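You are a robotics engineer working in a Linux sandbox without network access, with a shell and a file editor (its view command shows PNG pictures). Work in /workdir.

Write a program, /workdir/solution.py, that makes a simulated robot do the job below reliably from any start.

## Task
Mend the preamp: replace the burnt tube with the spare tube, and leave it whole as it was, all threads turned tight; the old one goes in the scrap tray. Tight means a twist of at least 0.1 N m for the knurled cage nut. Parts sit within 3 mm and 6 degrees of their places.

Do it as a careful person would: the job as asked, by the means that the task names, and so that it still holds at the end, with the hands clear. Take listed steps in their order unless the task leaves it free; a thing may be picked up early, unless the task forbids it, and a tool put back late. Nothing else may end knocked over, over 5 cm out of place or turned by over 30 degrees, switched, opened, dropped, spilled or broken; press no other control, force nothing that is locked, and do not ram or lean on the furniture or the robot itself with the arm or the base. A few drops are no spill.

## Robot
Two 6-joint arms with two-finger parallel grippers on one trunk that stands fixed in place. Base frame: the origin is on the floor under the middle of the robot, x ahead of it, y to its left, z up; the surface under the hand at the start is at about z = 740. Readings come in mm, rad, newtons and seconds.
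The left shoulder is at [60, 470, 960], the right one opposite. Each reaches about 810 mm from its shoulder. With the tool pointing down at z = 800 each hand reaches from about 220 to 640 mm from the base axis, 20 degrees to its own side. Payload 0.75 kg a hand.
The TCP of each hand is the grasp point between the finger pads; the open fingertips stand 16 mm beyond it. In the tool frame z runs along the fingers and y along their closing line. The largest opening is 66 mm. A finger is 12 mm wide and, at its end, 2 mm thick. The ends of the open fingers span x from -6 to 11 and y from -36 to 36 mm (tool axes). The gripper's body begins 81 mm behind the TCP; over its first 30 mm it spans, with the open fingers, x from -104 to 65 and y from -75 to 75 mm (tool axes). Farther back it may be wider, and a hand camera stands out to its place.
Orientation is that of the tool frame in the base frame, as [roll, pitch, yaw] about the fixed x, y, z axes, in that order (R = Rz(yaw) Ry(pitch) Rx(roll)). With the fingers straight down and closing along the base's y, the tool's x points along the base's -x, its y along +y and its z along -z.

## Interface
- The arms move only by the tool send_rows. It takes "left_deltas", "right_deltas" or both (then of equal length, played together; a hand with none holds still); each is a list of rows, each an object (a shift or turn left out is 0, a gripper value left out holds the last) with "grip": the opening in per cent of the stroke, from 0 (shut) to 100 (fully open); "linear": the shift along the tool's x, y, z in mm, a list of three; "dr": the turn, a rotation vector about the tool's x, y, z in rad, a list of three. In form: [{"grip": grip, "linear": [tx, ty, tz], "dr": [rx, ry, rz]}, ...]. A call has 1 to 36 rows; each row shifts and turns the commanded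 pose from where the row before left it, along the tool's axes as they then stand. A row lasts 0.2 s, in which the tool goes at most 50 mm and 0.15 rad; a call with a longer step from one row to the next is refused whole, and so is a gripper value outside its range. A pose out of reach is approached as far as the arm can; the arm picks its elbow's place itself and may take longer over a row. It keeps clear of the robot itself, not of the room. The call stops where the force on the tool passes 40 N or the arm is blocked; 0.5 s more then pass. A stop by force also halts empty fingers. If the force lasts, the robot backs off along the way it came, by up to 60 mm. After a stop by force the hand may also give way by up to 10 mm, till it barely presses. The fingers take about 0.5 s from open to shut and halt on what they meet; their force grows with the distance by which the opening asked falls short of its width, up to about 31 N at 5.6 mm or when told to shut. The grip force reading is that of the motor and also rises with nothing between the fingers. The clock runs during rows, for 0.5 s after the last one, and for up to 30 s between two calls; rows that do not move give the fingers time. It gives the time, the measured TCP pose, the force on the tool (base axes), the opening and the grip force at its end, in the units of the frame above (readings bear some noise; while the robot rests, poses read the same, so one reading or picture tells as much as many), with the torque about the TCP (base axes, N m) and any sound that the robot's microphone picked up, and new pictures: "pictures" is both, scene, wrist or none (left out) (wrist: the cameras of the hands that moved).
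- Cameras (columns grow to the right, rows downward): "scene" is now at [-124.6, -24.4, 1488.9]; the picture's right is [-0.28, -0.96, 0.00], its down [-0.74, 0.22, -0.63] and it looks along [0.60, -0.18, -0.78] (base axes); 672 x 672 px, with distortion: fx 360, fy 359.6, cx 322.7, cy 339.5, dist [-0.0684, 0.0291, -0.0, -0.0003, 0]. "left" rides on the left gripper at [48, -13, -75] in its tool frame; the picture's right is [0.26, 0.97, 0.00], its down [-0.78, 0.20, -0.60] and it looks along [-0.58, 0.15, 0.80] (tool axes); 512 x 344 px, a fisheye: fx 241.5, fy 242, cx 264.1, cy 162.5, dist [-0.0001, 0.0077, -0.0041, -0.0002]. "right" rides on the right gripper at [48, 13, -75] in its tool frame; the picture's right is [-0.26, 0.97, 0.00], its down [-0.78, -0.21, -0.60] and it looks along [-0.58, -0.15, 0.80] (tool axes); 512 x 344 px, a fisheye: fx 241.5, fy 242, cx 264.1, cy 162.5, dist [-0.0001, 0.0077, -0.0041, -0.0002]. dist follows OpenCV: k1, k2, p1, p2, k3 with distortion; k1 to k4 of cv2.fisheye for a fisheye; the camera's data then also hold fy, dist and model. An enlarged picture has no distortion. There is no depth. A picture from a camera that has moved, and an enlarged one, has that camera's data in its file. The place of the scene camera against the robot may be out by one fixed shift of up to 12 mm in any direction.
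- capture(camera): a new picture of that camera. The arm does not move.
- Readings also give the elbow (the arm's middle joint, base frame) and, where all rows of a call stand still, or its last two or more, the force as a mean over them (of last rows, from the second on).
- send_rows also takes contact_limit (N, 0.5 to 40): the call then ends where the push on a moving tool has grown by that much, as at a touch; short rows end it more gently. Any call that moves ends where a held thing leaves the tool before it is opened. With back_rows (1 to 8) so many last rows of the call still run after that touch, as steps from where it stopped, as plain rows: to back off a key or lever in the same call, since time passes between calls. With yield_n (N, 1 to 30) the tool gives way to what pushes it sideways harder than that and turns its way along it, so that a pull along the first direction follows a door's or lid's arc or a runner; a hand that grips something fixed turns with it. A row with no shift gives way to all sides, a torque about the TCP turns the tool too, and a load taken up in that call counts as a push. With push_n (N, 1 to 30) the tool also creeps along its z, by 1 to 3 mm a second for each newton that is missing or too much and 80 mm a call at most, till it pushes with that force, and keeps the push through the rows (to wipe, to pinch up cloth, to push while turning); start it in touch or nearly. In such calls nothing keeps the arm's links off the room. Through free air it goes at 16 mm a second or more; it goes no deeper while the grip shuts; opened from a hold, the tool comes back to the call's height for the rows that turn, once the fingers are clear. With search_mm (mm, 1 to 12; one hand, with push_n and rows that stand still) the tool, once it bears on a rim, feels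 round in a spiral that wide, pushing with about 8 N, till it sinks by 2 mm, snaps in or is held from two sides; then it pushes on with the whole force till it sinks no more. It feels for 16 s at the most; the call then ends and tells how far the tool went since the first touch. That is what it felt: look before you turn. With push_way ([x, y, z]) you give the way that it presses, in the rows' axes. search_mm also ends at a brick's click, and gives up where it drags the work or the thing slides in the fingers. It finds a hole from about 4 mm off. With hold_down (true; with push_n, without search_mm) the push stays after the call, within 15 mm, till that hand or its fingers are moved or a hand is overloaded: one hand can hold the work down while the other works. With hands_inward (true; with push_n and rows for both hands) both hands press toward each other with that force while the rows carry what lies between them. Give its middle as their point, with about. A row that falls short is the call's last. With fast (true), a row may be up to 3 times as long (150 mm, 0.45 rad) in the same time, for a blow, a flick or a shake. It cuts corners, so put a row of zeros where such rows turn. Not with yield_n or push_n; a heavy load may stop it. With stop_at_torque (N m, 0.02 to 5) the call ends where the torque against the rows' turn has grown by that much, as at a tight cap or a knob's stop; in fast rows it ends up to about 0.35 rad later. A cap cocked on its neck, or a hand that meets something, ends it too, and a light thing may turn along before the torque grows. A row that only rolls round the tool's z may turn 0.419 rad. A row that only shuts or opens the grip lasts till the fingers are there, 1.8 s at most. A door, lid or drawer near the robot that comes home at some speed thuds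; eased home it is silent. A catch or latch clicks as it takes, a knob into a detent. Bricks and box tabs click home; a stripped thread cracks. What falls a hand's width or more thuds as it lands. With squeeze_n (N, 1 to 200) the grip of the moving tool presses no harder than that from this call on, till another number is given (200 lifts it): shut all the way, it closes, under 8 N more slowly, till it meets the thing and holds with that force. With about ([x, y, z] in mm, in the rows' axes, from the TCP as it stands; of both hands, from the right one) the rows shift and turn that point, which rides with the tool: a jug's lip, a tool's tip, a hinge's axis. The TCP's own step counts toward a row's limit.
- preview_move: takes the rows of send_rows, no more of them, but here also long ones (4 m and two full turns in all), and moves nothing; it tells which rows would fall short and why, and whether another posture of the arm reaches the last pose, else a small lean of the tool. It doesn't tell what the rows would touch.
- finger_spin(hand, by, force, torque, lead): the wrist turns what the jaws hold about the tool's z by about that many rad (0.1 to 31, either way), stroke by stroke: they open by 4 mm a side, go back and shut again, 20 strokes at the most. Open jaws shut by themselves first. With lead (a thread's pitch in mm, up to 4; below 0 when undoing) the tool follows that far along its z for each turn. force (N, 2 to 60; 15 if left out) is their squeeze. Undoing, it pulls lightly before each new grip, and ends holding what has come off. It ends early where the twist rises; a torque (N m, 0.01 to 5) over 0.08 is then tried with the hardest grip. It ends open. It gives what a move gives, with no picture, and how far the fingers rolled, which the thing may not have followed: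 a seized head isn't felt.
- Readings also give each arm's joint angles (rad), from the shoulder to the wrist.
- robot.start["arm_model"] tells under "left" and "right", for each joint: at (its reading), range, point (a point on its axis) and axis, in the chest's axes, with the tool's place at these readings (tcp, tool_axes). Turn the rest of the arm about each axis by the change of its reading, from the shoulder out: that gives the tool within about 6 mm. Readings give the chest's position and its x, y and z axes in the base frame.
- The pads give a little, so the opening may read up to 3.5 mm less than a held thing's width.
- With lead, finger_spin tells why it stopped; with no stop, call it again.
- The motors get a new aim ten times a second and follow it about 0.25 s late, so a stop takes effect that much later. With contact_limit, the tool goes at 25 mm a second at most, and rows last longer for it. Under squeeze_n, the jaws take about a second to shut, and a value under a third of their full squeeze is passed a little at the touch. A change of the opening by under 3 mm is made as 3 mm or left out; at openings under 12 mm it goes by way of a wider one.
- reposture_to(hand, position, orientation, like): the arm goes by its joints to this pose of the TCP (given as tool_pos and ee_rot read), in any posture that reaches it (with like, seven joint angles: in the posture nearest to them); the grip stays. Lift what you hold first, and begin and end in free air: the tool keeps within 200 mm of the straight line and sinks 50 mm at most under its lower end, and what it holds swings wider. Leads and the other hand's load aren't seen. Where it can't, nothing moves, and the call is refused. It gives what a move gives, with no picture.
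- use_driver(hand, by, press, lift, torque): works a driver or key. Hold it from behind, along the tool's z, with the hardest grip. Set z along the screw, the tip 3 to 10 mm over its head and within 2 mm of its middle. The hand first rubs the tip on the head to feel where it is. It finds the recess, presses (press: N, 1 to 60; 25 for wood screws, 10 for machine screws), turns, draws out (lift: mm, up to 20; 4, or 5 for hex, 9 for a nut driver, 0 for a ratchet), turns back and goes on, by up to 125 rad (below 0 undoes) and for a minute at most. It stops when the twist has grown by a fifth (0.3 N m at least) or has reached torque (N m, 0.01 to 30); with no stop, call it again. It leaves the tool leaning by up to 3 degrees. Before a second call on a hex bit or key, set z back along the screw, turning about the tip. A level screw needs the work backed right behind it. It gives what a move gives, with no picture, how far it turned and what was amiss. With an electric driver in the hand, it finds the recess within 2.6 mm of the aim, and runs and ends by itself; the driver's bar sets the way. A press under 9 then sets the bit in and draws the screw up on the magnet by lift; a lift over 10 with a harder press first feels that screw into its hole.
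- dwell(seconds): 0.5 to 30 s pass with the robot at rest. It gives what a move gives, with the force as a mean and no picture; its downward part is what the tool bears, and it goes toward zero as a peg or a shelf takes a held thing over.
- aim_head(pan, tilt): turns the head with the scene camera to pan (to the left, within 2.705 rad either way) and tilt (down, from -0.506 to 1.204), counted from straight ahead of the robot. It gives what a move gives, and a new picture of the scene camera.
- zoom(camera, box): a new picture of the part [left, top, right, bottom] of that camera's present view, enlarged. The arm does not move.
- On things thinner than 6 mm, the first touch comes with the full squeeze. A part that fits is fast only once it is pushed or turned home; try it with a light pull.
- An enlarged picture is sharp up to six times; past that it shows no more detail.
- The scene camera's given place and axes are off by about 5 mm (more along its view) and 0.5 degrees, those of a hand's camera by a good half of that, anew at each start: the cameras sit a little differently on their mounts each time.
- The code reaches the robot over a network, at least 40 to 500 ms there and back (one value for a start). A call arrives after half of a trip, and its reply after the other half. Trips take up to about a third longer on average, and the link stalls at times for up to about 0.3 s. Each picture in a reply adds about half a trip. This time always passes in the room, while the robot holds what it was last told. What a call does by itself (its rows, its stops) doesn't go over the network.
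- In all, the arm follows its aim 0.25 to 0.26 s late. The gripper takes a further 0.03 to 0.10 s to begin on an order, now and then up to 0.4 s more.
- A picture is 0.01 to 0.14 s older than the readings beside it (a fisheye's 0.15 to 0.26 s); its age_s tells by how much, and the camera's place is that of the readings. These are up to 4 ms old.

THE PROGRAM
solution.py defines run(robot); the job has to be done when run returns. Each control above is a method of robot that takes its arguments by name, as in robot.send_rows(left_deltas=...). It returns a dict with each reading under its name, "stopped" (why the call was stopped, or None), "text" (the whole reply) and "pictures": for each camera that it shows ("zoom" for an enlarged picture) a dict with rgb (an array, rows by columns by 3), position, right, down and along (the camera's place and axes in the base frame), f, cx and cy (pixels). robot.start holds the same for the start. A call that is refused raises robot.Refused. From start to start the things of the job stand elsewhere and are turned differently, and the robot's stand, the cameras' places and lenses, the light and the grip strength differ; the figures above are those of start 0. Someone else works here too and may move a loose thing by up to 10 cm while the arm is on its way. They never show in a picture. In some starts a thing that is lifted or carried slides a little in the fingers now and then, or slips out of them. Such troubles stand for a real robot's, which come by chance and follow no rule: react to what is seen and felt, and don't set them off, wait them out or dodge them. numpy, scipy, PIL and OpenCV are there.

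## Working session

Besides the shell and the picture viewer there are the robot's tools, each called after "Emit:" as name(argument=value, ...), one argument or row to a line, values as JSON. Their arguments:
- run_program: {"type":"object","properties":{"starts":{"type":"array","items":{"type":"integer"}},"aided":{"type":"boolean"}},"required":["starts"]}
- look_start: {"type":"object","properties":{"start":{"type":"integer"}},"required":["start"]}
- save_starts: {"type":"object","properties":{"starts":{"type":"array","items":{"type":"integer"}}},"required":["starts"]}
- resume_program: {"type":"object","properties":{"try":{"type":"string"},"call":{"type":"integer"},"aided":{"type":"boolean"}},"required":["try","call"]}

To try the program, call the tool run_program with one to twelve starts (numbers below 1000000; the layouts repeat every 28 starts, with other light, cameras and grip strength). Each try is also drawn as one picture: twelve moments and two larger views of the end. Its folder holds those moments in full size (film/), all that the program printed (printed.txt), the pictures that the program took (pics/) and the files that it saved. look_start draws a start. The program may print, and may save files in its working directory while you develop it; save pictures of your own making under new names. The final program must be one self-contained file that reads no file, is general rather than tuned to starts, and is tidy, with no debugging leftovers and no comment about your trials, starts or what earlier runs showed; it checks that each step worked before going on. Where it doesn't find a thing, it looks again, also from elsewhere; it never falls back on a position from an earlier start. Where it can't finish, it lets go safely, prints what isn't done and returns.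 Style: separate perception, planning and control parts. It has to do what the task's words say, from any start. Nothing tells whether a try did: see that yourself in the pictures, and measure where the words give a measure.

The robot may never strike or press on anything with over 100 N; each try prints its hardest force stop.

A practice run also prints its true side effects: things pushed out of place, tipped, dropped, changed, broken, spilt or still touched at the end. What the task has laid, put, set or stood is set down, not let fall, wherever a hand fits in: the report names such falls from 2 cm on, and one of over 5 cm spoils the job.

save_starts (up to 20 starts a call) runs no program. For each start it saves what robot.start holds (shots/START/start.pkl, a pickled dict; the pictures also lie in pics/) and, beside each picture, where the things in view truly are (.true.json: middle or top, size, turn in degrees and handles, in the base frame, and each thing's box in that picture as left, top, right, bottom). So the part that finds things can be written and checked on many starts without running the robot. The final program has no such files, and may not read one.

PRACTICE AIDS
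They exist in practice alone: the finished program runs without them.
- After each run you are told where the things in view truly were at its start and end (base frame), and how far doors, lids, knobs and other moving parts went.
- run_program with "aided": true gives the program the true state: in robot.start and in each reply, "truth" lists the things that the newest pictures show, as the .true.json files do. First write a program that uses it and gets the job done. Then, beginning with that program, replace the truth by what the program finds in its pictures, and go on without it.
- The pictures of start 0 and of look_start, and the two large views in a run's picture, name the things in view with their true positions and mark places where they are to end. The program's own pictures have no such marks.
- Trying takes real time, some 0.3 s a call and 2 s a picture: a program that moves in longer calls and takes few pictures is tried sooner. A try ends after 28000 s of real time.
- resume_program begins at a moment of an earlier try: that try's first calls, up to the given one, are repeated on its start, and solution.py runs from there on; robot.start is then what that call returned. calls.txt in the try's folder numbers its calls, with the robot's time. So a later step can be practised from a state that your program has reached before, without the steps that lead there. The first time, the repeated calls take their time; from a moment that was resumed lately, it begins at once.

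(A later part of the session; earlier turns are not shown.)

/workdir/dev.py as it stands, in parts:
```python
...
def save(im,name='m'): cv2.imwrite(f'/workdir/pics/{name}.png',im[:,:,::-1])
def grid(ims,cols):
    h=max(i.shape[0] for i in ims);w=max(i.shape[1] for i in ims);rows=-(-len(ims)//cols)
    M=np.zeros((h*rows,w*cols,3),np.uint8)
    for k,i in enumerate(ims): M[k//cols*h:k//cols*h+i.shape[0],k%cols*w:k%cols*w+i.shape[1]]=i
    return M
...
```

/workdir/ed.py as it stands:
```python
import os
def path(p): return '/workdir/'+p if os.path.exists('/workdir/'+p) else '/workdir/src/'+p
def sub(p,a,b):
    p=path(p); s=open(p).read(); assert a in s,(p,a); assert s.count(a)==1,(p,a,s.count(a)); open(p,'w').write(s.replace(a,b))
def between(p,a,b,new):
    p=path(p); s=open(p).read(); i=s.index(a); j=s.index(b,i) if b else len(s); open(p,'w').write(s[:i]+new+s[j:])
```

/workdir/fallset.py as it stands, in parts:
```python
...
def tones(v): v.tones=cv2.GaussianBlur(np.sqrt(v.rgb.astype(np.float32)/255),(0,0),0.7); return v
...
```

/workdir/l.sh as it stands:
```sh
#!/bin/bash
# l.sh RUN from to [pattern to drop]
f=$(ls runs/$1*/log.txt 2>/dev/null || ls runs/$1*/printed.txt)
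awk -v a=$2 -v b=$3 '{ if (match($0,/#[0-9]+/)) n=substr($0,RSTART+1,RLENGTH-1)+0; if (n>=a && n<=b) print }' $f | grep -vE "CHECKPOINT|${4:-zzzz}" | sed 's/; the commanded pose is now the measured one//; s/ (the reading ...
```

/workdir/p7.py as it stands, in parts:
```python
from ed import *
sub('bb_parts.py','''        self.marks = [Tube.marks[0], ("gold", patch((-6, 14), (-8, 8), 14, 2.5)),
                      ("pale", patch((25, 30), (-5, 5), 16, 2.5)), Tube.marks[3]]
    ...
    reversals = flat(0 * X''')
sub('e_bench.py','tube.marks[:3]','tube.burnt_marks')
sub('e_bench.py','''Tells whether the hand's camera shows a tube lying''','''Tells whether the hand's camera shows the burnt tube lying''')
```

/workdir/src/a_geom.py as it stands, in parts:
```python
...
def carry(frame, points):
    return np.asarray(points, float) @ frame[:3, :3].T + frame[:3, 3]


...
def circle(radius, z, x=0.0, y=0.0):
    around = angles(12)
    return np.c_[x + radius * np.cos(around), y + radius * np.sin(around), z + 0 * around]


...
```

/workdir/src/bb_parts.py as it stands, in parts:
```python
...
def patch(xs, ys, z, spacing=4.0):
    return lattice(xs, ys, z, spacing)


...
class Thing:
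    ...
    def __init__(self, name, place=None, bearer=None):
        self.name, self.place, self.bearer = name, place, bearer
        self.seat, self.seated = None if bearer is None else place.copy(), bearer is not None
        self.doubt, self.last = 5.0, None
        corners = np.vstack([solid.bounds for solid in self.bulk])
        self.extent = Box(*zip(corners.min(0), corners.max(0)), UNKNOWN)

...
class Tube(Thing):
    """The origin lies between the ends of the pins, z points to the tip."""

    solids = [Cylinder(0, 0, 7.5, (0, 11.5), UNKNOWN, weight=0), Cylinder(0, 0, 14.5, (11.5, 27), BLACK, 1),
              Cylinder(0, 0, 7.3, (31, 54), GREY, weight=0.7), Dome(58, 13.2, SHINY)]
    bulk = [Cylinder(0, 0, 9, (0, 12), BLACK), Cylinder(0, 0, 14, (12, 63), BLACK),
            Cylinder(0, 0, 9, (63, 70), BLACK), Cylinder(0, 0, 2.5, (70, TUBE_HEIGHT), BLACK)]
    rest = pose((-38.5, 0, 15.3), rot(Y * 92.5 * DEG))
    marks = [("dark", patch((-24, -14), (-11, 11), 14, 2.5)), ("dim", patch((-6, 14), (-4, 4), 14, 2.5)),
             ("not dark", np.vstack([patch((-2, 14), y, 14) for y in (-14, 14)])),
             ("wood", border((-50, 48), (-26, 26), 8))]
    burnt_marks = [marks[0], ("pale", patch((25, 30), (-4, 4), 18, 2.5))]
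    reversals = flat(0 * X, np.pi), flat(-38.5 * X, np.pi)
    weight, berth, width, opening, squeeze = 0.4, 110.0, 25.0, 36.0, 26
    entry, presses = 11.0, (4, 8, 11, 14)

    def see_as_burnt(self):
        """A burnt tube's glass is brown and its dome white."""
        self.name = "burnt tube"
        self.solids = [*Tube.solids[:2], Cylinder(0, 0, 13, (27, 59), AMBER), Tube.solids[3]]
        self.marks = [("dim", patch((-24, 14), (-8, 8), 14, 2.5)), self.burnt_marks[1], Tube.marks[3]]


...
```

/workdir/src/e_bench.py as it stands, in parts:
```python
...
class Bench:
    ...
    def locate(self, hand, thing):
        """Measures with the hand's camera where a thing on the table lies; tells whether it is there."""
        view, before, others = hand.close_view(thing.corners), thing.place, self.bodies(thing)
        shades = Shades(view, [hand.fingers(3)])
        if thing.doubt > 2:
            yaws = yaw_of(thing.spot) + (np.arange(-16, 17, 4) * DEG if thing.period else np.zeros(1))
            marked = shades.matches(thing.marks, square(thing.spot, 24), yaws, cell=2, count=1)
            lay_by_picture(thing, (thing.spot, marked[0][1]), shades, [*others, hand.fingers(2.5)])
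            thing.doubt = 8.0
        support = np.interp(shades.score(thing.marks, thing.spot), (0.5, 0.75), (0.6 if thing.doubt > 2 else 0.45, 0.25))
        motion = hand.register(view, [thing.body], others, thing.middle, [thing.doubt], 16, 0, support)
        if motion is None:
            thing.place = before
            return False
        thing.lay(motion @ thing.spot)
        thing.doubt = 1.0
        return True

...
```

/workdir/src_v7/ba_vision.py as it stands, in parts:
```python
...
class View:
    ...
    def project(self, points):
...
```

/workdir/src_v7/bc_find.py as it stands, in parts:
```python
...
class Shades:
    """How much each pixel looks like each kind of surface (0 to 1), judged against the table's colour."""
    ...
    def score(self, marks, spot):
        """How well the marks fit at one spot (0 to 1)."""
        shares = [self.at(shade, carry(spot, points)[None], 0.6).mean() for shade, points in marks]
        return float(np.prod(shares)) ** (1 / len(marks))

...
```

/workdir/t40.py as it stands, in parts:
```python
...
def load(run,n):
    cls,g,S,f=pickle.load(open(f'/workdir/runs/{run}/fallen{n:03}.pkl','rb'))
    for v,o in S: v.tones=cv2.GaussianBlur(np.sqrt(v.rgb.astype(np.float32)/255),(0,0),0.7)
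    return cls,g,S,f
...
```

Emit:
run_program(
  starts=[93,94,95,96,97,112,113,114,115,88,120,121],
  aided=true,
)

```text
start 93: the program ran to its end; ended at 961 s after 671 calls; force stops 1, the hardest at 40 N; side effects: none; picture: runs/046_start93/film.png
truly, at the start (base frame, mm): clamp bar middle [457.0, 110.0, 868.0], turned -90.0 degrees; tube cage middle [457.0, 110.0, 841.0], turned -90.0 degrees; left tube middle [457.0, 157.0, 830.0], turned -90.0 degrees; spare tube middle [351.0, 93.0, 754.0], turned -54.0 degrees; right tube middle [457.0, 63.0, 830.0], turned -90.0 degrees; knurled cage nut middle [457.0, 198.0, 881.0], turned -90.0 degrees; knurled cage nut middle [457.0, 22.0, 881.0], turned -90.0 degrees; burnt tube middle [457.0, 110.0, 830.0], turned -90.0 degrees; scrap tray top [401.0, -108.0, 744.0], turned -129.0 degrees; tube stand middle [330.0, 312.0, 749.0], turned -103.0 degrees; scrap tray middle [401.0, -108.0, 753.0], turned -129.0 degrees; tube preamp middle [495.0, 110.0, 811.0], turned -90.0 degrees
truly, at the end (base frame, mm): clamp bar middle [456.0, 109.0, 868.0], turned -90.0 degrees; tube cage middle [456.0, 109.0, 841.0], turned -90.0 degrees; left tube middle [456.0, 157.0, 830.0], turned -90.0 degrees; spare tube middle [456.0, 110.0, 830.0], turned 153.0 degrees; right tube middle [456.0, 63.0, 830.0], turned -90.0 degrees; knurled cage nut middle [456.0, 198.0, 881.0], turned -8.0 degrees; knurled cage nut middle [456.0, 22.0, 881.0], turned -103.0 degrees; burnt tube middle [401.0, -111.0, 758.0], turned -174.0 degrees; scrap tray top [401.0, -108.0, 744.0], turned -129.0 degrees; tube stand middle [330.0, 312.0, 749.0], turned -103.0 degrees

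LEFT 0

start 94: the program ran to its end; ended at 1007 s after 651 calls; force stops 0; side effects: none; picture: runs/046_start94/film.png
truly, at the start (base frame, mm): clamp bar middle [407.0, 60.0, 868.0], turned -90.0 degrees; tube cage middle [407.0, 60.0, 841.0], turned -90.0 degrees; left tube middle [407.0, 107.0, 830.0], turned -90.0 degrees; spare tube middle [414.0, 244.0, 754.0], turned 113.0 degrees; right tube middle [407.0, 13.0, 830.0], turned -90.0 degrees; knurled cage nut middle [407.0, 148.0, 881.0], turned -90.0 degrees; knurled cage nut middle [407.0, -28.0, 881.0], turned -90.0 degrees; burnt tube middle [407.0, 60.0, 830.0], turned -90.0 degrees; scrap tray top [363.0, -147.0, 744.0], turned -179.0 degrees; scrap tray middle [363.0, -147.0, 753.0], turned -179.0 degrees; tube preamp middle [445.0, 60.0, 811.0], turned -90.0 degrees; tube stand middle [418.0, 342.0, 749.0], turned -71.0 degrees; preamp leaflet middle [699.0, 3.0, 873.0], turned -96.0 degrees
truly, at the end (base frame, mm): clamp bar middle [406.0, 61.0, 868.0], turned -90.0 degrees; tube cage middle [406.0, 61.0, 841.0], turned -90.0 degrees; left tube middle [407.0, 107.0, 830.0], turned -90.0 degrees; spare tube middle [406.0, 60.0, 830.0], turned 155.0 degrees; right tube middle [406.0, 13.0, 830.0], turned -90.0 degrees; knurled cage nut middle [407.0, 148.0, 881.0], turned -16.0 degrees; knurled cage nut middle [406.0, -28.0, 881.0], turned -36.0 degrees; burnt tube middle [377.0, -150.0, 758.0], turned 83.0 degrees; scrap tray top [363.0, -147.0, 744.0], turned -179.0 degrees; purple t-shirt middle [442.0, 734.0, 766.0], its own corners (two of the hem, then the upper outer ends) [[460.0, 726.0, 741.0], [426.0, 785.0, 741.0], [404.0, 821.0, 745.0], [508.0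, 661.0, 741.0]], the middle of its top edge [442.0, 849.0, 741.0], 24% lying open; tube stand middle [418.0, 342.0, 749.0], turned -71.0 degrees

LEFT 0

start 95: the program ran to its end; ended at 978 s after 657 calls; force stops 0; side effects: none; picture: runs/046_start95/film.png
truly, at the start (base frame, mm): clamp bar middle [357.0, 10.0, 868.0], turned -90.0 degrees; tube cage middle [357.0, 10.0, 841.0], turned -90.0 degrees; left tube middle [357.0, 57.0, 830.0], turned -90.0 degrees; spare tube middle [252.0, 81.0, 754.0], turned 55.0 degrees; right tube middle [357.0, -37.0, 830.0], turned -90.0 degrees; knurled cage nut middle [357.0, 98.0, 881.0], turned -90.0 degrees; knurled cage nut middle [357.0, -78.0, 881.0], turned -90.0 degrees; burnt tube middle [357.0, 10.0, 830.0], turned -90.0 degrees; scrap tray top [432.0, -233.0, 744.0], turned -92.0 degrees; scrap tray middle [432.0, -233.0, 753.0], turned -92.0 degrees; tube preamp middle [395.0, 10.0, 811.0], turned -90.0 degrees; tube stand middle [412.0, 209.0, 749.0], turned -89.0 degrees; preamp leaflet middle [660.0, 22.0, 873.0], turned -105.0 degrees
truly, at the end (base frame, mm): clamp bar middle [355.0, 11.0, 868.0], turned -91.0 degrees; tube cage middle [355.0, 11.0, 841.0], turned -91.0 degrees; left tube middle [356.0, 57.0, 830.0], turned -91.0 degrees; spare tube middle [356.0, 10.0, 830.0], turned 153.0 degrees; right tube middle [355.0, -37.0, 830.0], turned -91.0 degrees; knurled cage nut middle [357.0, 98.0, 881.0], turned 51.0 degrees; knurled cage nut middle [355.0, -78.0, 881.0], turned 15.0 degrees; burnt tube middle [438.0, -228.0, 758.0], turned 10.0 degrees; scrap tray top [432.0, -233.0, 744.0], turned -92.0 degrees; purple t-shirt middle [392.0, 684.0, 766.0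], its own corners (two of the hem, then the upper outer ends) [[410.0, 676.0, 741.0], [376.0, 735.0, 741.0], [354.0, 771.0, 745.0], [458.0, 611.0, 741.0]], the middle of its top edge [392.0, 799.0, 741.0], 24% lying open

LEFT 0

start 96: the program ran to its end; ended at 1150 s after 696 calls; force stops 0; side effects: none; picture: runs/046_start96/film.png
truly, at the start (base frame, mm): clamp bar middle [457.0, 160.0, 868.0], turned -90.0 degrees; tube cage middle [457.0, 160.0, 841.0], turned -90.0 degrees; left tube middle [457.0, 207.0, 830.0], turned -90.0 degrees; spare tube middle [316.0, 296.0, 754.0], turned -110.0 degrees; right tube middle [457.0, 113.0, 830.0], turned -90.0 degrees; knurled cage nut middle [457.0, 248.0, 881.0], turned -90.0 degrees; knurled cage nut middle [457.0, 72.0, 881.0], turned -90.0 degrees; burnt tube middle [457.0, 160.0, 830.0], turned -90.0 degrees; scrap tray top [460.0, -67.0, 744.0], turned -92.0 degrees; scrap tray middle [460.0, -67.0, 753.0], turned -92.0 degrees; tube preamp middle [495.0, 160.0, 811.0], turned -90.0 degrees
truly, at the end (base frame, mm): clamp bar middle [454.0, 162.0, 868.0], turned -91.0 degrees; tube cage middle [454.0, 163.0, 841.0], turned -91.0 degrees; left tube middle [456.0, 209.0, 830.0], turned -91.0 degrees; spare tube middle [454.0, 162.0, 830.0], turned 153.0 degrees; right tube middle [453.0, 115.0, 830.0], turned -91.0 degrees; knurled cage nut middle [457.0, 250.0, 881.0], turned -22.0 degrees; knurled cage nut middle [452.0, 74.0, 881.0], turned -48.0 degrees; burnt tube middle [468.0, -70.0, 758.0], turned 29.0 degrees; scrap tray top [460.0, -68.0, 744.0], turned -92.0 degrees; tube stand middle [424.0, 347.0, 749.0], turned -111.0 degrees
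take the cage off: the cage has slipped out of the fingers.
LEFT 0

start 97: the program ran to its end; ended at 1678 s after 1138 calls; force stops 1, the hardest at 40 N; side effects: none; picture: runs/046_start97/film.png
truly, at the start (base frame, mm): clamp bar middle [457.0, 110.0, 868.0], turned -90.0 degrees; tube cage middle [457.0, 110.0, 841.0], turned -90.0 degrees; left tube middle [457.0, 157.0, 830.0], turned -90.0 degrees; spare tube middle [420.0, 335.0, 754.0], turned 129.0 degrees; right tube middle [457.0, 63.0, 830.0], turned -90.0 degrees; knurled cage nut middle [457.0, 198.0, 881.0], turned -90.0 degrees; knurled cage nut middle [457.0, 22.0, 881.0], turned -90.0 degrees; burnt tube middle [457.0, 110.0, 830.0], turned -90.0 degrees; scrap tray top [417.0, -140.0, 744.0], turned -62.0 degrees; tube stand middle [302.0, 199.0, 749.0], turned -91.0 degrees; scrap tray middle [417.0, -140.0, 753.0], turned -62.0 degrees; tube preamp middle [495.0, 110.0, 811.0], turned -90.0 degrees; preamp leaflet middle [726.0, 185.0, 873.0], turned -94.0 degrees
truly, at the end (base frame, mm): clamp bar middle [454.0, 112.0, 868.0], turned -91.0 degrees; tube cage middle [455.0, 111.0, 841.0], turned -91.0 degrees; left tube middle [455.0, 158.0, 830.0], turned -91.0 degrees; spare tube middle [454.0, 111.0, 830.0], turned 153.0 degrees; right tube middle [454.0, 64.0, 830.0], turned -91.0 degrees; knurled cage nut middle [456.0, 199.0, 881.0], turned -10.0 degrees; knurled cage nut middle [453.0, 23.0, 881.0], turned 178.0 degrees; burnt tube middle [422.0, -138.0, 758.0], turned 30.0 degrees; scrap tray top [418.0, -140.0, 744.0], turned -62.0 degrees
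lay the burnt tube in the scrap tray: there is no place for the bu
screw the right nut tight: the right nut has slipped out of the fi
screw the right nut tight: the thread of the right nut does not ta
screw the right nut tight: the thread of the right nut does not ta
screw the right nut tight: the thread of the right nut does not ta
screw the right nut tight: the thread of the right nut does not ta
LEFT 0

start 112: the program ran to its end; ended at 985 s after 636 calls; force stops 0; side effects: none; picture: runs/046_start112/film.png
truly, at the start (base frame, mm): clamp bar middle [357.0, -40.0, 868.0], turned -90.0 degrees; tube cage middle [357.0, -40.0, 841.0], turned -90.0 degrees; left tube middle [357.0, 7.0, 830.0], turned -90.0 degrees; spare tube middle [206.0, 57.0, 754.0], turned 8.0 degrees; right tube middle [357.0, -87.0, 830.0], turned -90.0 degrees; knurled cage nut middle [357.0, 48.0, 881.0], turned -90.0 degrees; knurled cage nut middle [357.0, -128.0, 881.0], turned -90.0 degrees; burnt tube middle [357.0, -40.0, 830.0], turned -90.0 degrees; scrap tray top [463.0, -255.0, 744.0], turned -96.0 degrees; tube preamp middle [395.0, -40.0, 811.0], turned -90.0 degrees; tube stand middle [429.0, 227.0, 749.0], turned -117.0 degrees; preamp leaflet middle [670.0, 56.0, 873.0], turned -102.0 degrees; scrap tray middle [463.0, -255.0, 753.0], turned -96.0 degrees
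truly, at the end (base frame, mm): clamp bar middle [357.0, -40.0, 868.0], turned -90.0 degrees; tube cage middle [356.0, -39.0, 841.0], turned -90.0 degrees; left tube middle [357.0, 7.0, 830.0], turned -90.0 degrees; spare tube middle [357.0, -40.0, 830.0], turned -161.0 degrees; right tube middle [356.0, -87.0, 830.0], turned -90.0 degrees; knurled cage nut middle [357.0, 48.0, 881.0], turned -36.0 degrees; knurled cage nut middle [356.0, -128.0, 881.0], turned -100.0 degrees; burnt tube middle [467.0, -249.0, 758.0], turned -11.0 degrees; scrap tray top [463.0, -255.0, 744.0], turned -96.0 degrees; purple t-shirt middle [392.0, 634.0, 766.0], its own corners (two of the hem, then the upper outer ends) [[410.0, 626.0, 741.0], [376.0, 685.0, 741.0], [354.0, 721.0, 745.0], [458.0, 561.0, 741.0]], the middle of its top edge [392.0, 749.0, 741.0], 24% lying open

LEFT 0

start 113: the program ran to its end; ended at 1068 s after 685 calls; force stops 0; side effects: none; picture: runs/046_start113/film.png
truly, at the start (base frame, mm): clamp bar middle [407.0, 60.0, 868.0], turned -90.0 degrees; tube cage middle [407.0, 60.0, 841.0], turned -90.0 degrees; left tube middle [407.0, 107.0, 830.0], turned -90.0 degrees; spare tube middle [347.0, 368.0, 754.0], turned -138.0 degrees; right tube middle [407.0, 13.0, 830.0], turned -90.0 degrees; knurled cage nut middle [407.0, 148.0, 881.0], turned -90.0 degrees; knurled cage nut middle [407.0, -28.0, 881.0], turned -90.0 degrees; burnt tube middle [407.0, 60.0, 830.0], turned -90.0 degrees; scrap tray top [455.0, -174.0, 744.0], turned -77.0 degrees; scrap tray middle [455.0, -174.0, 753.0], turned -77.0 degrees; tube preamp middle [445.0, 60.0, 811.0], turned -90.0 degrees; tube stand middle [418.0, 239.0, 749.0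], turned -53.0 degrees
truly, at the end (base frame, mm): clamp bar middle [406.0, 59.0, 868.0], turned -91.0 degrees; tube cage middle [407.0, 59.0, 841.0], turned -91.0 degrees; left tube middle [407.0, 106.0, 830.0], turned -91.0 degrees; spare tube middle [406.0, 59.0, 830.0], turned 153.0 degrees; right tube middle [405.0, 12.0, 830.0], turned -91.0 degrees; knurled cage nut middle [407.0, 147.0, 881.0], turned -17.0 degrees; knurled cage nut middle [405.0, -29.0, 881.0], turned -38.0 degrees; burnt tube middle [451.0, -167.0, 758.0], turned -160.0 degrees; scrap tray top [455.0, -174.0, 744.0], turned -77.0 degrees; purple t-shirt middle [443.0, 733.0, 762.0], its own corners (two of the hem, then the upper outer ends) [[465.0, 730.0, 741.0], [426.0, 785.0, 741.0], [404.0, 821.0, 746.0], [509.0, 660.0, 741.0]], the middle of its top edge [441.0, 851.0, 741.0], 25% lying open
fit the cage: the cage has slipped out of the fingers.
LEFT 0

start 114: the program ran to its end; ended at 980 s after 684 calls; force stops 1, the hardest at 40 N; side effects: none; picture: runs/046_start114/film.png
truly, at the start (base frame, mm): clamp bar middle [457.0, 60.0, 868.0], turned -90.0 degrees; tube cage middle [457.0, 60.0, 841.0], turned -90.0 degrees; left tube middle [457.0, 107.0, 830.0], turned -90.0 degrees; spare tube middle [441.0, 367.0, 754.0], turned 161.0 degrees; right tube middle [457.0, 13.0, 830.0], turned -90.0 degrees; knurled cage nut middle [457.0, 148.0, 881.0], turned -90.0 degrees; knurled cage nut middle [457.0, -28.0, 881.0], turned -90.0 degrees; burnt tube middle [457.0, 60.0, 830.0], turned -90.0 degrees; scrap tray top [490.0, -153.0, 744.0], turned -123.0 degrees; scrap tray middle [490.0, -153.0, 753.0], turned -123.0 degrees; tube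 preamp middle [495.0, 60.0, 811.0], turned -90.0 degrees; tube stand middle [424.0, 235.0, 749.0], turned -60.0 degrees
truly, at the end (base frame, mm): clamp bar middle [456.0, 61.0, 868.0], turned -90.0 degrees; tube cage middle [457.0, 60.0, 841.0], turned -90.0 degrees; left tube middle [457.0, 107.0, 830.0], turned -90.0 degrees; spare tube middle [457.0, 60.0, 830.0], turned 154.0 degrees; right tube middle [457.0, 13.0, 830.0], turned -90.0 degrees; knurled cage nut middle [457.0, 148.0, 881.0], turned -13.0 degrees; knurled cage nut middle [457.0, -28.0, 881.0], turned -4.0 degrees; burnt tube middle [476.0, -176.0, 763.0], turned 146.0 degrees; scrap tray top [489.0, -154.0, 744.0], turned -123.0 degrees; purple t-shirt middle [492.0, 734.0, 766.0], its own corners (two of the hem, then the upper outer ends) [[510.0, 726.0, 741.0], [476.0, 785.0, 741.0], [454.0, 821.0, 745.0], [558.0, 661.0, 741.0]], the middle of its top edge [492.0, 849.0, 741.0], 24% lying open

LEFT 0

start 115: the program ran to its end; ended at 1236 s after 796 calls; force stops 0; side effects: none; picture: runs/046_start115/film.png
truly, at the start (base frame, mm): clamp bar middle [457.0, 60.0, 868.0], turned -90.0 degrees; tube cage middle [457.0, 60.0, 841.0], turned -90.0 degrees; left tube middle [457.0, 107.0, 830.0], turned -90.0 degrees; spare tube middle [347.0, 63.0, 754.0], turned -9.0 degrees; right tube middle [457.0, 13.0, 830.0], turned -90.0 degrees; knurled cage nut middle [457.0, 148.0, 881.0], turned -90.0 degrees; knurled cage nut middle [457.0, -28.0, 881.0], turned -90.0 degrees; burnt tube middle [457.0, 60.0, 830.0], turned -90.0 degrees; scrap tray top [424.0, -205.0, 744.0], turned -52.0 degrees; scrap tray middle [424.0, -205.0, 753.0], turned -52.0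 degrees; tube stand middle [298.0, 246.0, 749.0], turned -87.0 degrees; tube preamp middle [495.0, 60.0, 811.0], turned -90.0 degrees
truly, at the end (base frame, mm): clamp bar middle [457.0, 60.0, 868.0], turned -90.0 degrees; tube cage middle [457.0, 60.0, 841.0], turned -90.0 degrees; left tube middle [457.0, 107.0, 830.0], turned -90.0 degrees; spare tube middle [457.0, 60.0, 830.0], turned 153.0 degrees; right tube middle [456.0, 13.0, 830.0], turned -90.0 degrees; knurled cage nut middle [457.0, 148.0, 881.0], turned -103.0 degrees; knurled cage nut middle [456.0, -28.0, 881.0], turned -5.0 degrees; burnt tube middle [423.0, -201.0, 758.0], turned -140.0 degrees; scrap tray top [424.0, -205.0, 744.0], turned -52.0 degrees; purple t-shirt middle [492.0, 734.0, 766.0], its own corners (two of the hem, then the upper outer ends) [[510.0, 726.0, 741.0], [476.0, 785.0, 741.0], [454.0, 821.0, 745.0], [558.0, 661.0, 741.0]], the middle of its top edge [492.0, 849.0, 741.0], 24% lying open
fit the clamp bar: the clamp bar is not where it was.
screw the left nut tight: the thread of the left nut does not take
LEFT 0

start 88: the program ran to its end; ended at 1079 s after 729 calls; force stops 0; side effects: none; picture: runs/046_start88/film.png
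truly, at the start (base frame, mm): clamp bar middle [407.0, 60.0, 868.0], turned -90.0 degrees; tube cage middle [407.0, 60.0, 841.0], turned -90.0 degrees; left tube middle [407.0, 107.0, 830.0], turned -90.0 degrees; spare tube middle [543.0, 279.0, 754.0], turned 82.0 degrees; right tube middle [407.0, 13.0, 830.0], turned -90.0 degrees; knurled cage nut middle [407.0, 148.0, 881.0], turned -90.0 degrees; knurled cage nut middle [407.0, -28.0, 881.0], turned -90.0 degrees; burnt tube middle [407.0, 60.0, 830.0], turned -90.0 degrees; scrap tray top [383.0, -178.0, 744.0], turned -68.0 degrees; scrap tray middle [383.0, -178.0, 753.0], turned -68.0 degrees; tube stand middle [309.0, 214.0, 749.0], turned -88.0 degrees; tube preamp middle [445.0, 60.0, 811.0], turned -90.0 degrees
truly, at the end (base frame, mm): clamp bar middle [406.0, 61.0, 868.0], turned -90.0 degrees; tube cage middle [406.0, 61.0, 841.0], turned -90.0 degrees; left tube middle [407.0, 108.0, 830.0], turned -90.0 degrees; spare tube middle [407.0, 61.0, 830.0], turned 154.0 degrees; right tube middle [406.0, 14.0, 830.0], turned -90.0 degrees; knurled cage nut middle [407.0, 149.0, 881.0], turned -16.0 degrees; knurled cage nut middle [406.0, -27.0, 881.0], turned -26.0 degrees; burnt tube middle [384.0, -174.0, 758.0], turned -151.0 degrees; scrap tray top [383.0, -178.0, 744.0], turned -68.0 degrees; purple t-shirt middle [442.0, 734.0, 766.0], its own corners (two of the hem, then the upper outer ends) [[460.0, 726.0, 741.0], [426.0, 785.0, 741.0], [404.0, 821.0, 745.0], [508.0, 661.0, 741.0]], the middle of its top edge [442.0, 849.0, 741.0], 24% lying open
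take the cage off: the cage has slipped out of the fingers.
LEFT 0

start 120: the program ran to its end; ended at 605 s after 379 calls; force stops 0; side effects: none; picture: runs/046_start120/film.png
truly, at the start (base frame, mm): clamp bar middle [457.0, 110.0, 868.0], turned -90.0 degrees; tube cage middle [457.0, 110.0, 841.0], turned -90.0 degrees; left tube middle [457.0, 157.0, 830.0], turned -90.0 degrees; spare tube middle [368.0, 334.0, 754.0], turned 16.0 degrees; right tube middle [457.0, 63.0, 830.0], turned -90.0 degrees; knurled cage nut middle [457.0, 198.0, 881.0], turned -90.0 degrees; knurled cage nut middle [457.0, 22.0, 881.0], turned -90.0 degrees; burnt tube middle [457.0, 110.0, 830.0], turned -90.0 degrees; scrap tray top [588.0, -146.0, 744.0], turned -74.0 degrees; tube preamp middle [495.0, 110.0, 811.0], turned -90.0 degrees; tube stand middle [488.0, 320.0, 749.0], turned -52.0 degrees; scrap tray middle [588.0, -146.0, 753.0], turned -74.0 degrees
truly, at the end (base frame, mm): clamp bar middle [567.0, 395.0, 744.0], turned -60.0 degrees; tube cage middle [446.0, 605.0, 790.0], turned 180.0 degrees; left tube middle [456.0, 158.0, 830.0], turned -91.0 degrees; spare tube middle [368.0, 334.0, 754.0], turned 16.0 degrees; right tube middle [455.0, 64.0, 830.0], turned -91.0 degrees; knurled cage nut middle [324.0, 69.0, 746.0], turned -176.0 degrees; knurled cage nut middle [325.0, 156.0, 746.0], turned 162.0 degrees; burnt tube middle [361.0, -107.0, 754.0], turned 61.0 degrees; scrap tray top [588.0, -146.0, 744.0], turned -74.0 degrees
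lay the burnt tube in the scrap tray: the burnt tube is not where 
lay the burnt tube in the scrap tray: the burnt tube is not where 
lay the burnt tube in the scrap tray: the burnt tube is not where 
lay the burnt tube in the scrap tray: the burnt tube is not where 
lay the burnt tube in the scrap tray: the burnt tube is not where 
lay the burnt tube in the scrap tray: the burnt tube is not where 
LEFT 6

start 121: the program ran to its end; ended at 1561 s after 929 calls; force stops 2, the hardest at 40 N; side effects: none; picture: runs/046_start121/film.png
truly, at the start (base frame, mm): clamp bar middle [457.0, 110.0, 868.0], turned -90.0 degrees; tube cage middle [457.0, 110.0, 841.0], turned -90.0 degrees; left tube middle [457.0, 157.0, 830.0], turned -90.0 degrees; spare tube middle [351.0, 93.0, 754.0], turned -54.0 degrees; right tube middle [457.0, 63.0, 830.0], turned -90.0 degrees; knurled cage nut middle [457.0, 198.0, 881.0], turned -90.0 degrees; knurled cage nut middle [457.0, 22.0, 881.0], turned -90.0 degrees; burnt tube middle [457.0, 110.0, 830.0], turned -90.0 degrees; scrap tray top [401.0, -108.0, 744.0], turned -129.0 degrees; tube stand middle [330.0, 312.0, 749.0], turned -103.0 degrees; scrap tray middle [401.0, -108.0, 753.0], turned -129.0 degrees; tube preamp middle [495.0, 110.0, 811.0], turned -90.0 degrees
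truly, at the end (base frame, mm): clamp bar middle [452.0, 111.0, 868.0], turned -93.0 degrees; tube cage middle [453.0, 111.0, 841.0], turned -93.0 degrees; left tube middle [455.0, 159.0, 830.0], turned -93.0 degrees; spare tube middle [453.0, 112.0, 830.0], turned 152.0 degrees; right tube middle [450.0, 65.0, 830.0], turned -93.0 degrees; knurled cage nut middle [457.0, 199.0, 881.0], turned -54.0 degrees; knurled cage nut middle [448.0, 24.0, 881.0], turned -28.0 degrees; burnt tube middle [402.0, -111.0, 758.0], turned -173.0 degrees; scrap tray top [401.0, -108.0, 744.0], turned -129.0 degrees; tube stand middle [330.0, 312.0, 749.0], turned -103.0 degrees
screw the left nut tight: the left nut has slipped out of the fing
screw the left nut tight: the thread of the left nut does not take
screw the left nut tight: the thread of the left nut does not take
LEFT 0
```

```bash
cd /workdir; grep -n "=====\|Setback" runs/046_start120/log.txt | cut -c1-120 | head -14; W=190 ./l.sh 046_start120 235 300 "glide|settle|press|fit#.*fitted|mottle"
```

```text
1:===== orient
31:===== remove right nut
104:===== remove left nut
170:===== remove cage
189:===== remove clamp bar
208:===== scrap
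242:Setback while trying to lay the burnt tube in the scrap tray: the burnt tube is not where it was.
243:===== recover
248:===== scrap
260:Setback while trying to lay the burnt tube in the scrap tray: the burnt tube is not where it was.
261:===== recover
266:===== scrap
278:Setback while trying to lay the burnt tube in the scrap tray: the burnt tube is not where it was.
279:===== recover
===== remove clamp bar
 #239 t366 plan_carry clamp bar l 1.1: [450. 123. 879.] lean 20 az 89 camup e1.4 r0.3 -> [557. 407. 756.] lean 20 az 120 camup e1.6 r0.4
 #241 t371 go left [450. 123. 934.] miss [ 0.2 -1. 1.5] [-0. 0.1 0.1] q [0.63 0.51 1.31 0.3 1.13 2.04]
 fit#243 register n=404 s=0.73 [0. 0.1 0.2] [ 0. -0.1 0.3]
 fit#246 register n=390 s=0.74 [0.2 0.1 0.2] [ 0. -0. 0.1]
 #248 t378 clasp open 23.0 sq 33.4 [clamp bar: est-true [-0.6 0.6 -0.5] tilt 0.0/1 yaw -0.7/-91.0 true [456.0, 110.0, 868.0]]
 #251 t381 measure_hold True open 23.0 [clamp bar: est-true [-1.1 -0.3 -1. ] tilt 0.4/1 yaw -0.4/-90.0 true [456.0, 111.0, 914.0]]
 #252 t386 go left [557. 408. 800.] miss [-0.9 1. -0.8] [-0.2 0.2 0.1] q [0.03 0.65 1.55 0.41 0.8 1.81]
 #254 t387 measure_hold True open 23.0 [clamp bar: est-true [-0.9 -0. 0.6] tilt 0.7/1 yaw 29.9/-60.0 true [567.0, 395.0, 789.0]]
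===== scrap
 #259 t398 go left [ 250. 550. 1080.] miss [ 0.5 0.2 -1.4] [-0. 0.3 0. ] q [-0.35 -0.49 1.96 -0.01 1.67 -0.39]
 #262 t399 plan_carry NONE
 #262 t399 plan_carry burnt tube l 7.4: [442. 118. 848.] lean 50 az 179 camup e1.8 r-1.3 -> [334. -94. 761.] lean 43 az 150 camdn e1.2 r-1.0
 #264 t414 go left [442. 118. 903.] miss [ 1.5 -1.3 1.9] [ 0.1 -0.5 -0.2] q [ 1. 0.45 1.75 -1.17 0.77 -1.38]
 fit#266 register n=334 s=0.74 [-0.4 0.2 -0.1] [ 0.1 0.2 -0. ]
 fit#269 register n=313 s=0.72 [-0.3 0.1 0. ] [0. 0.1 0. ]
 #273 t423 clasp open 25.0 sq 26.3 [burnt tube: est-true [-0.6 -0.4 0.5] tilt 0.0/0 yaw -0.6/-91.0 true [456.0, 111.0, 830.0]]
 #274 send_rows: None ['heard: pop']
 #278 t429 measure_hold True open 25.0 [burnt tube: est-true [-0.6 -0.2 1.8] tilt 2.2/3 yaw 179.6/-90.0 true [455.0, 111.0, 875.0]]
 #279 t437 go left [335. -94. 805.] miss [ 0.6 -0.1 0.2] [-0. -0.1 0.2] q [ 1.26 0.9 1.18 -0.78 0.66 1.22]
 #281 t438 measure_hold True open 25.0 [burnt tube: est-true [-1.4 1.4 -1.5] tilt 92.5/92 yaw 149.3/60.0 true [356.0, -111.0, 798.0]]
 #285 t444 plan_carry burnt tube r 2.4: [342. -98. 761.] lean 33 az 150 camdn e1.6 r-0.7 -> [ 578. -146. 768.] lean 28 az -103 camdn e1.0 r0.5
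 #287 t453 go left [ 250. 550. 1080.] miss [ 2.3 0.1 -2.7] [-0.1 0.7 -0.2] q [-0.36 -0.5 1.96 -0.01 1.67 -0.39]
 #288 t458 go right [342. -98. 816.] miss [ 0. -0.1 -0.4] [-0.1 -0.5 0.2] q [ 1.13 0.63 1.59 -0.65 1.1 1.97]
 fit#290 lay_by_picture n=148 s=0.65 [3.8 9.5 1.1] [0.2 0.4 3. ]
 fit#290 lay_by_picture n=148 s=0.63 [-7.8 5.5 0.8] [ 0.3 0.5 -1.5]
 fit#290 register n=153 s=0.52 [-1.8 1. 2.2] [-0. -0.2 0.5]
 #290 t459 locate False [burnt tube: est-true [-5.1 -3.3 -0.4] tilt 92.5/93 yaw 150.1/61.0 true [361.0, -107.0, 754.0]]
Setback while trying to lay the burnt tube in the scrap tray: the burnt tube is not where it was.
===== recover
 #291 t464 go right [ 250. -550. 1080.] miss [-0.3 -0.7 -0.4] [ 0.1 0.5 -0.3] q [-0.4 -0.49 1.97 -0.01 1.67 -0.46]
 fit#295 find_preamp n=785 s=0.65 [-1.6 1.5 -0.1] [-0. 0.1 -0.6]
 #295 t466 find_preamp True [450.3 117.88 740. ] yaw -0.57 offset [-5.31 7.37 0. ] fix [-6.6 6.3 1. ] [-0.5 -0.5 0. ]
===== scrap
 fit#297 lay_by_picture n=94 s=0.70 [-5.1 2.8 -0.5] [0.2 0.4 8.6]
 fit#297 lay_by_picture n=88 s=0.40 [-0.5 -1.9 -0.1] [ 0. 0.1 12. ]
 fit#297 lay_by_picture n=86 s=0.44 [-2.8 8.1 -0.5] [-0.1 -0.2 8.8]
 #297 t466 search burnt tube True [burnt tube: est-true [ 0.2 -0.5 -0.4] tilt 92.5/93 yaw 152.6/61.0 true [361.0, -107.0, 754.0]]
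 #297 t466 plan_carry burnt tube r 2.4: [347. -96. 761.] lean 33 az 153 camdn e1.6 r-0.7 -> [ 578. -146. 768.] lean 28 az -103 camdn e1.0 r0.5
 #299 t474 go right [347. -96. 816.] miss [ 1.1 -0.2 0.5] [-0.4 -0.4 0.4] q [ 1.13 0.63 1.59 -0.66 1.07 1.94]
```

```bash
cd /workdir; cat > t52.py <<'E'
from fallset import *
v,bodies,others,pivot,spread=pickle.load(open('runs/046_start120/fit290.pkl','rb')); tones(v)
sh=Shades(v,[others[-1]]); B=Tube('b'); B.see_as_burnt(); B.place=bodies[0][1]
print(sh.table,[round(float(sh.at(s,carry(B.spot,p)[None],.6).mean()),2) for s,p in B.marks],sh.score(B.marks,B.spot))
ims=[cv2.imread('runs/046_start120/fit290.jpg')[:,:,::-1]]
ims=[cv2.resize(ims[0],(400,int(400*ims[0].shape[0]/ims[0].shape[1])))]
for k in ('dim','pale','wood'):
    im=np.repeat((255*sh.maps[k])[...,None],3,2).astype(np.uint8)
    for s,p in B.marks:
        if s==k:
            for u in v.project(carry(B.spot,p)): cv2.circle(im,tuple(u.astype(int)),2,(255,0,0),-1)
    ims.append(cv2.resize(im,ims[0].shape[1::-1]))
save(grid(ims,4))
E
python t52.py
```

```text
[169.79 139.94 110.11] [0.88, 0.04, 0.85] 0.3149327626238323
```

View /workdir/pics/m.png

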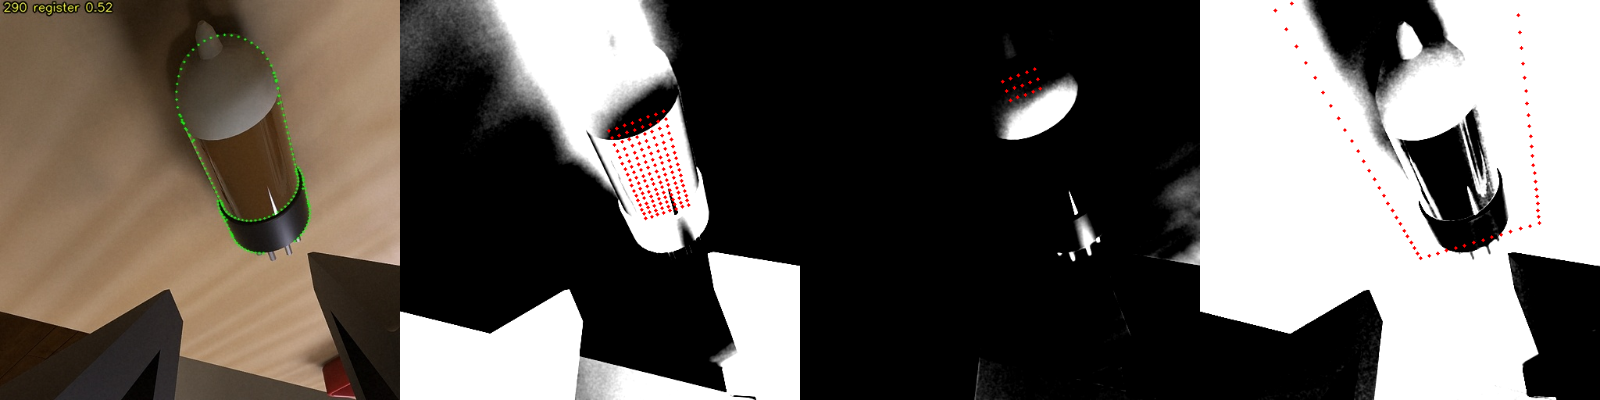

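```bash
cd /workdir; cat > p8.py <<'E'
from ed import *
sub('bb_parts.py','("pale", patch((25, 30), (-4, 4), 18, 2.5))','("pale", patch((23, 27), (-4, 4), 23, 2))')
sub('bb_parts.py','self.doubt, self.last = 5.0, None','self.doubt, self.last, self.denials = 5.0, None, 0')
sub('e_bench.py','''        """Measures with the hand's camera where a thing on the table lies; tells whether it is there."""
''','''        """Measures with the hand's camera where a thing on the table lies; tells whether it is there.

        Less proof is asked of a thing that was denied here and has been found again since.
        """
''')
sub('e_bench.py','''[thing.doubt], 16, 0, support)
''','''[thing.doubt], 16, 0, support - 0.12 * thing.denials)
        thing.denials = min(thing.denials + 1, 3) if motion is None else 0
''')
E
python p8.py; python t52.py; python t50.py | cut -c1-70 | grep -v "58 [zlr]"; grep -n "=====\|Setback" runs/046_start97/log.txt | cut -c1-130 | tail -n +6 | grep -v recover
```

```text
[169.79 139.94 110.11] [0.88, 0.75, 0.85] 0.823328168084837
start69 0.86 d34 a126 [0.76, 0.99]
start84 0.78 d32 a99 [0.58, 0.99]
start85 0.89 d4 a18 [0.78, 0.98]
start86 0.77 d13 a45 [0.68, 0.97]
start87 0.86 d2 a9 [0.75, 1.0]
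start88 0.95 d2 a0 [0.93, 0.99]
start89 0.75 d27 a-99 [0.83, 0.59]
start90 0.92 d4 a9 [0.85, 1.0]
start91 0.57 d25 a81 [0.81, 0.35]
start92 0.89 d13 a36 [0.87, 1.0]
start93 0.83 d10 a-18 [0.75, 0.96]
58 wide [(0.98, 3), (0.64, 130)] lay 0.85 0.97 e2 seen 1.00
62 wide [(0.96, 1), (0.94, 38)] lay 0.76 0.96 e1 seen 0.98
62 zoom [(0.91, 1), (0.73, 13)] lay 0.75 0.94 e1 seen 0.86
62 left [(0.98, 2), (0.94, 38)] lay 0.84 0.98 e3 seen 1.00
62 left [(0.94, 1), (0.93, 38)] lay 0.69 0.93 e2 seen 0.90
62 right [(0.85, 4), (0.72, 32)] lay 0.91 0.86 e4 seen 0.96
62 right [(0.97, 1), (0.84, 38)] lay 0.89 0.98 e1 seen 1.00
66 wide [(0.95, 3), (0.85, 35)] lay 0.88 0.95 e3 seen 0.97
66 zoom [(0.93, 1), (0.64, 38)] lay 0.84 0.92 e0 seen 0.86
66 left [(0.96, 1), (0.83, 45)] lay 0.71 0.93 e1 seen 1.00
66 left [(0.97, 2), (0.86, 11)] lay 0.69 0.94 e3 seen 0.97
66 right [(0.84, 2), (0.75, 34)] lay 0.89 0.85 e1 seen 0.92
66 right [(0.95, 1), (0.9, 10)] lay 0.88 0.93 e0 seen 1.00
195:===== scrap
215:Setback while trying to lay the burnt tube in the scrap tray: there is no place for the burnt tube.
221:===== scrap
261:===== fit spare tube
298:===== fit clamp bar
336:===== fit cage
377:===== fasten left nut
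462:===== fasten right nut
481:Setback while trying to screw the right nut tight: the right nut has slipped out of the fingers.
487:===== find_fallen right nut
496:===== remove right nut
522:===== fasten right nut
593:Setback while trying to screw the right nut tight: the thread of the right nut does not take.
599:===== fasten right nut
644:Setback while trying to screw the right nut tight: the thread of the right nut does not take.
650:===== fasten right nut
674:===== find_fallen right nut
767:Setback while trying to screw the right nut tight: the thread of the right nut does not take.
773:===== fasten right nut
806:Setback while trying to screw the right nut tight: the thread of the right nut does not take.
812:===== fasten right nut
846:Setback while trying to screw the right nut tight: the thread of the right nut does not take.
852:===== fasten right nut
895:Setback while trying to screw the right nut tight: the thread of the right nut does not take.
901:===== fasten right nut
1023:===== leave
```

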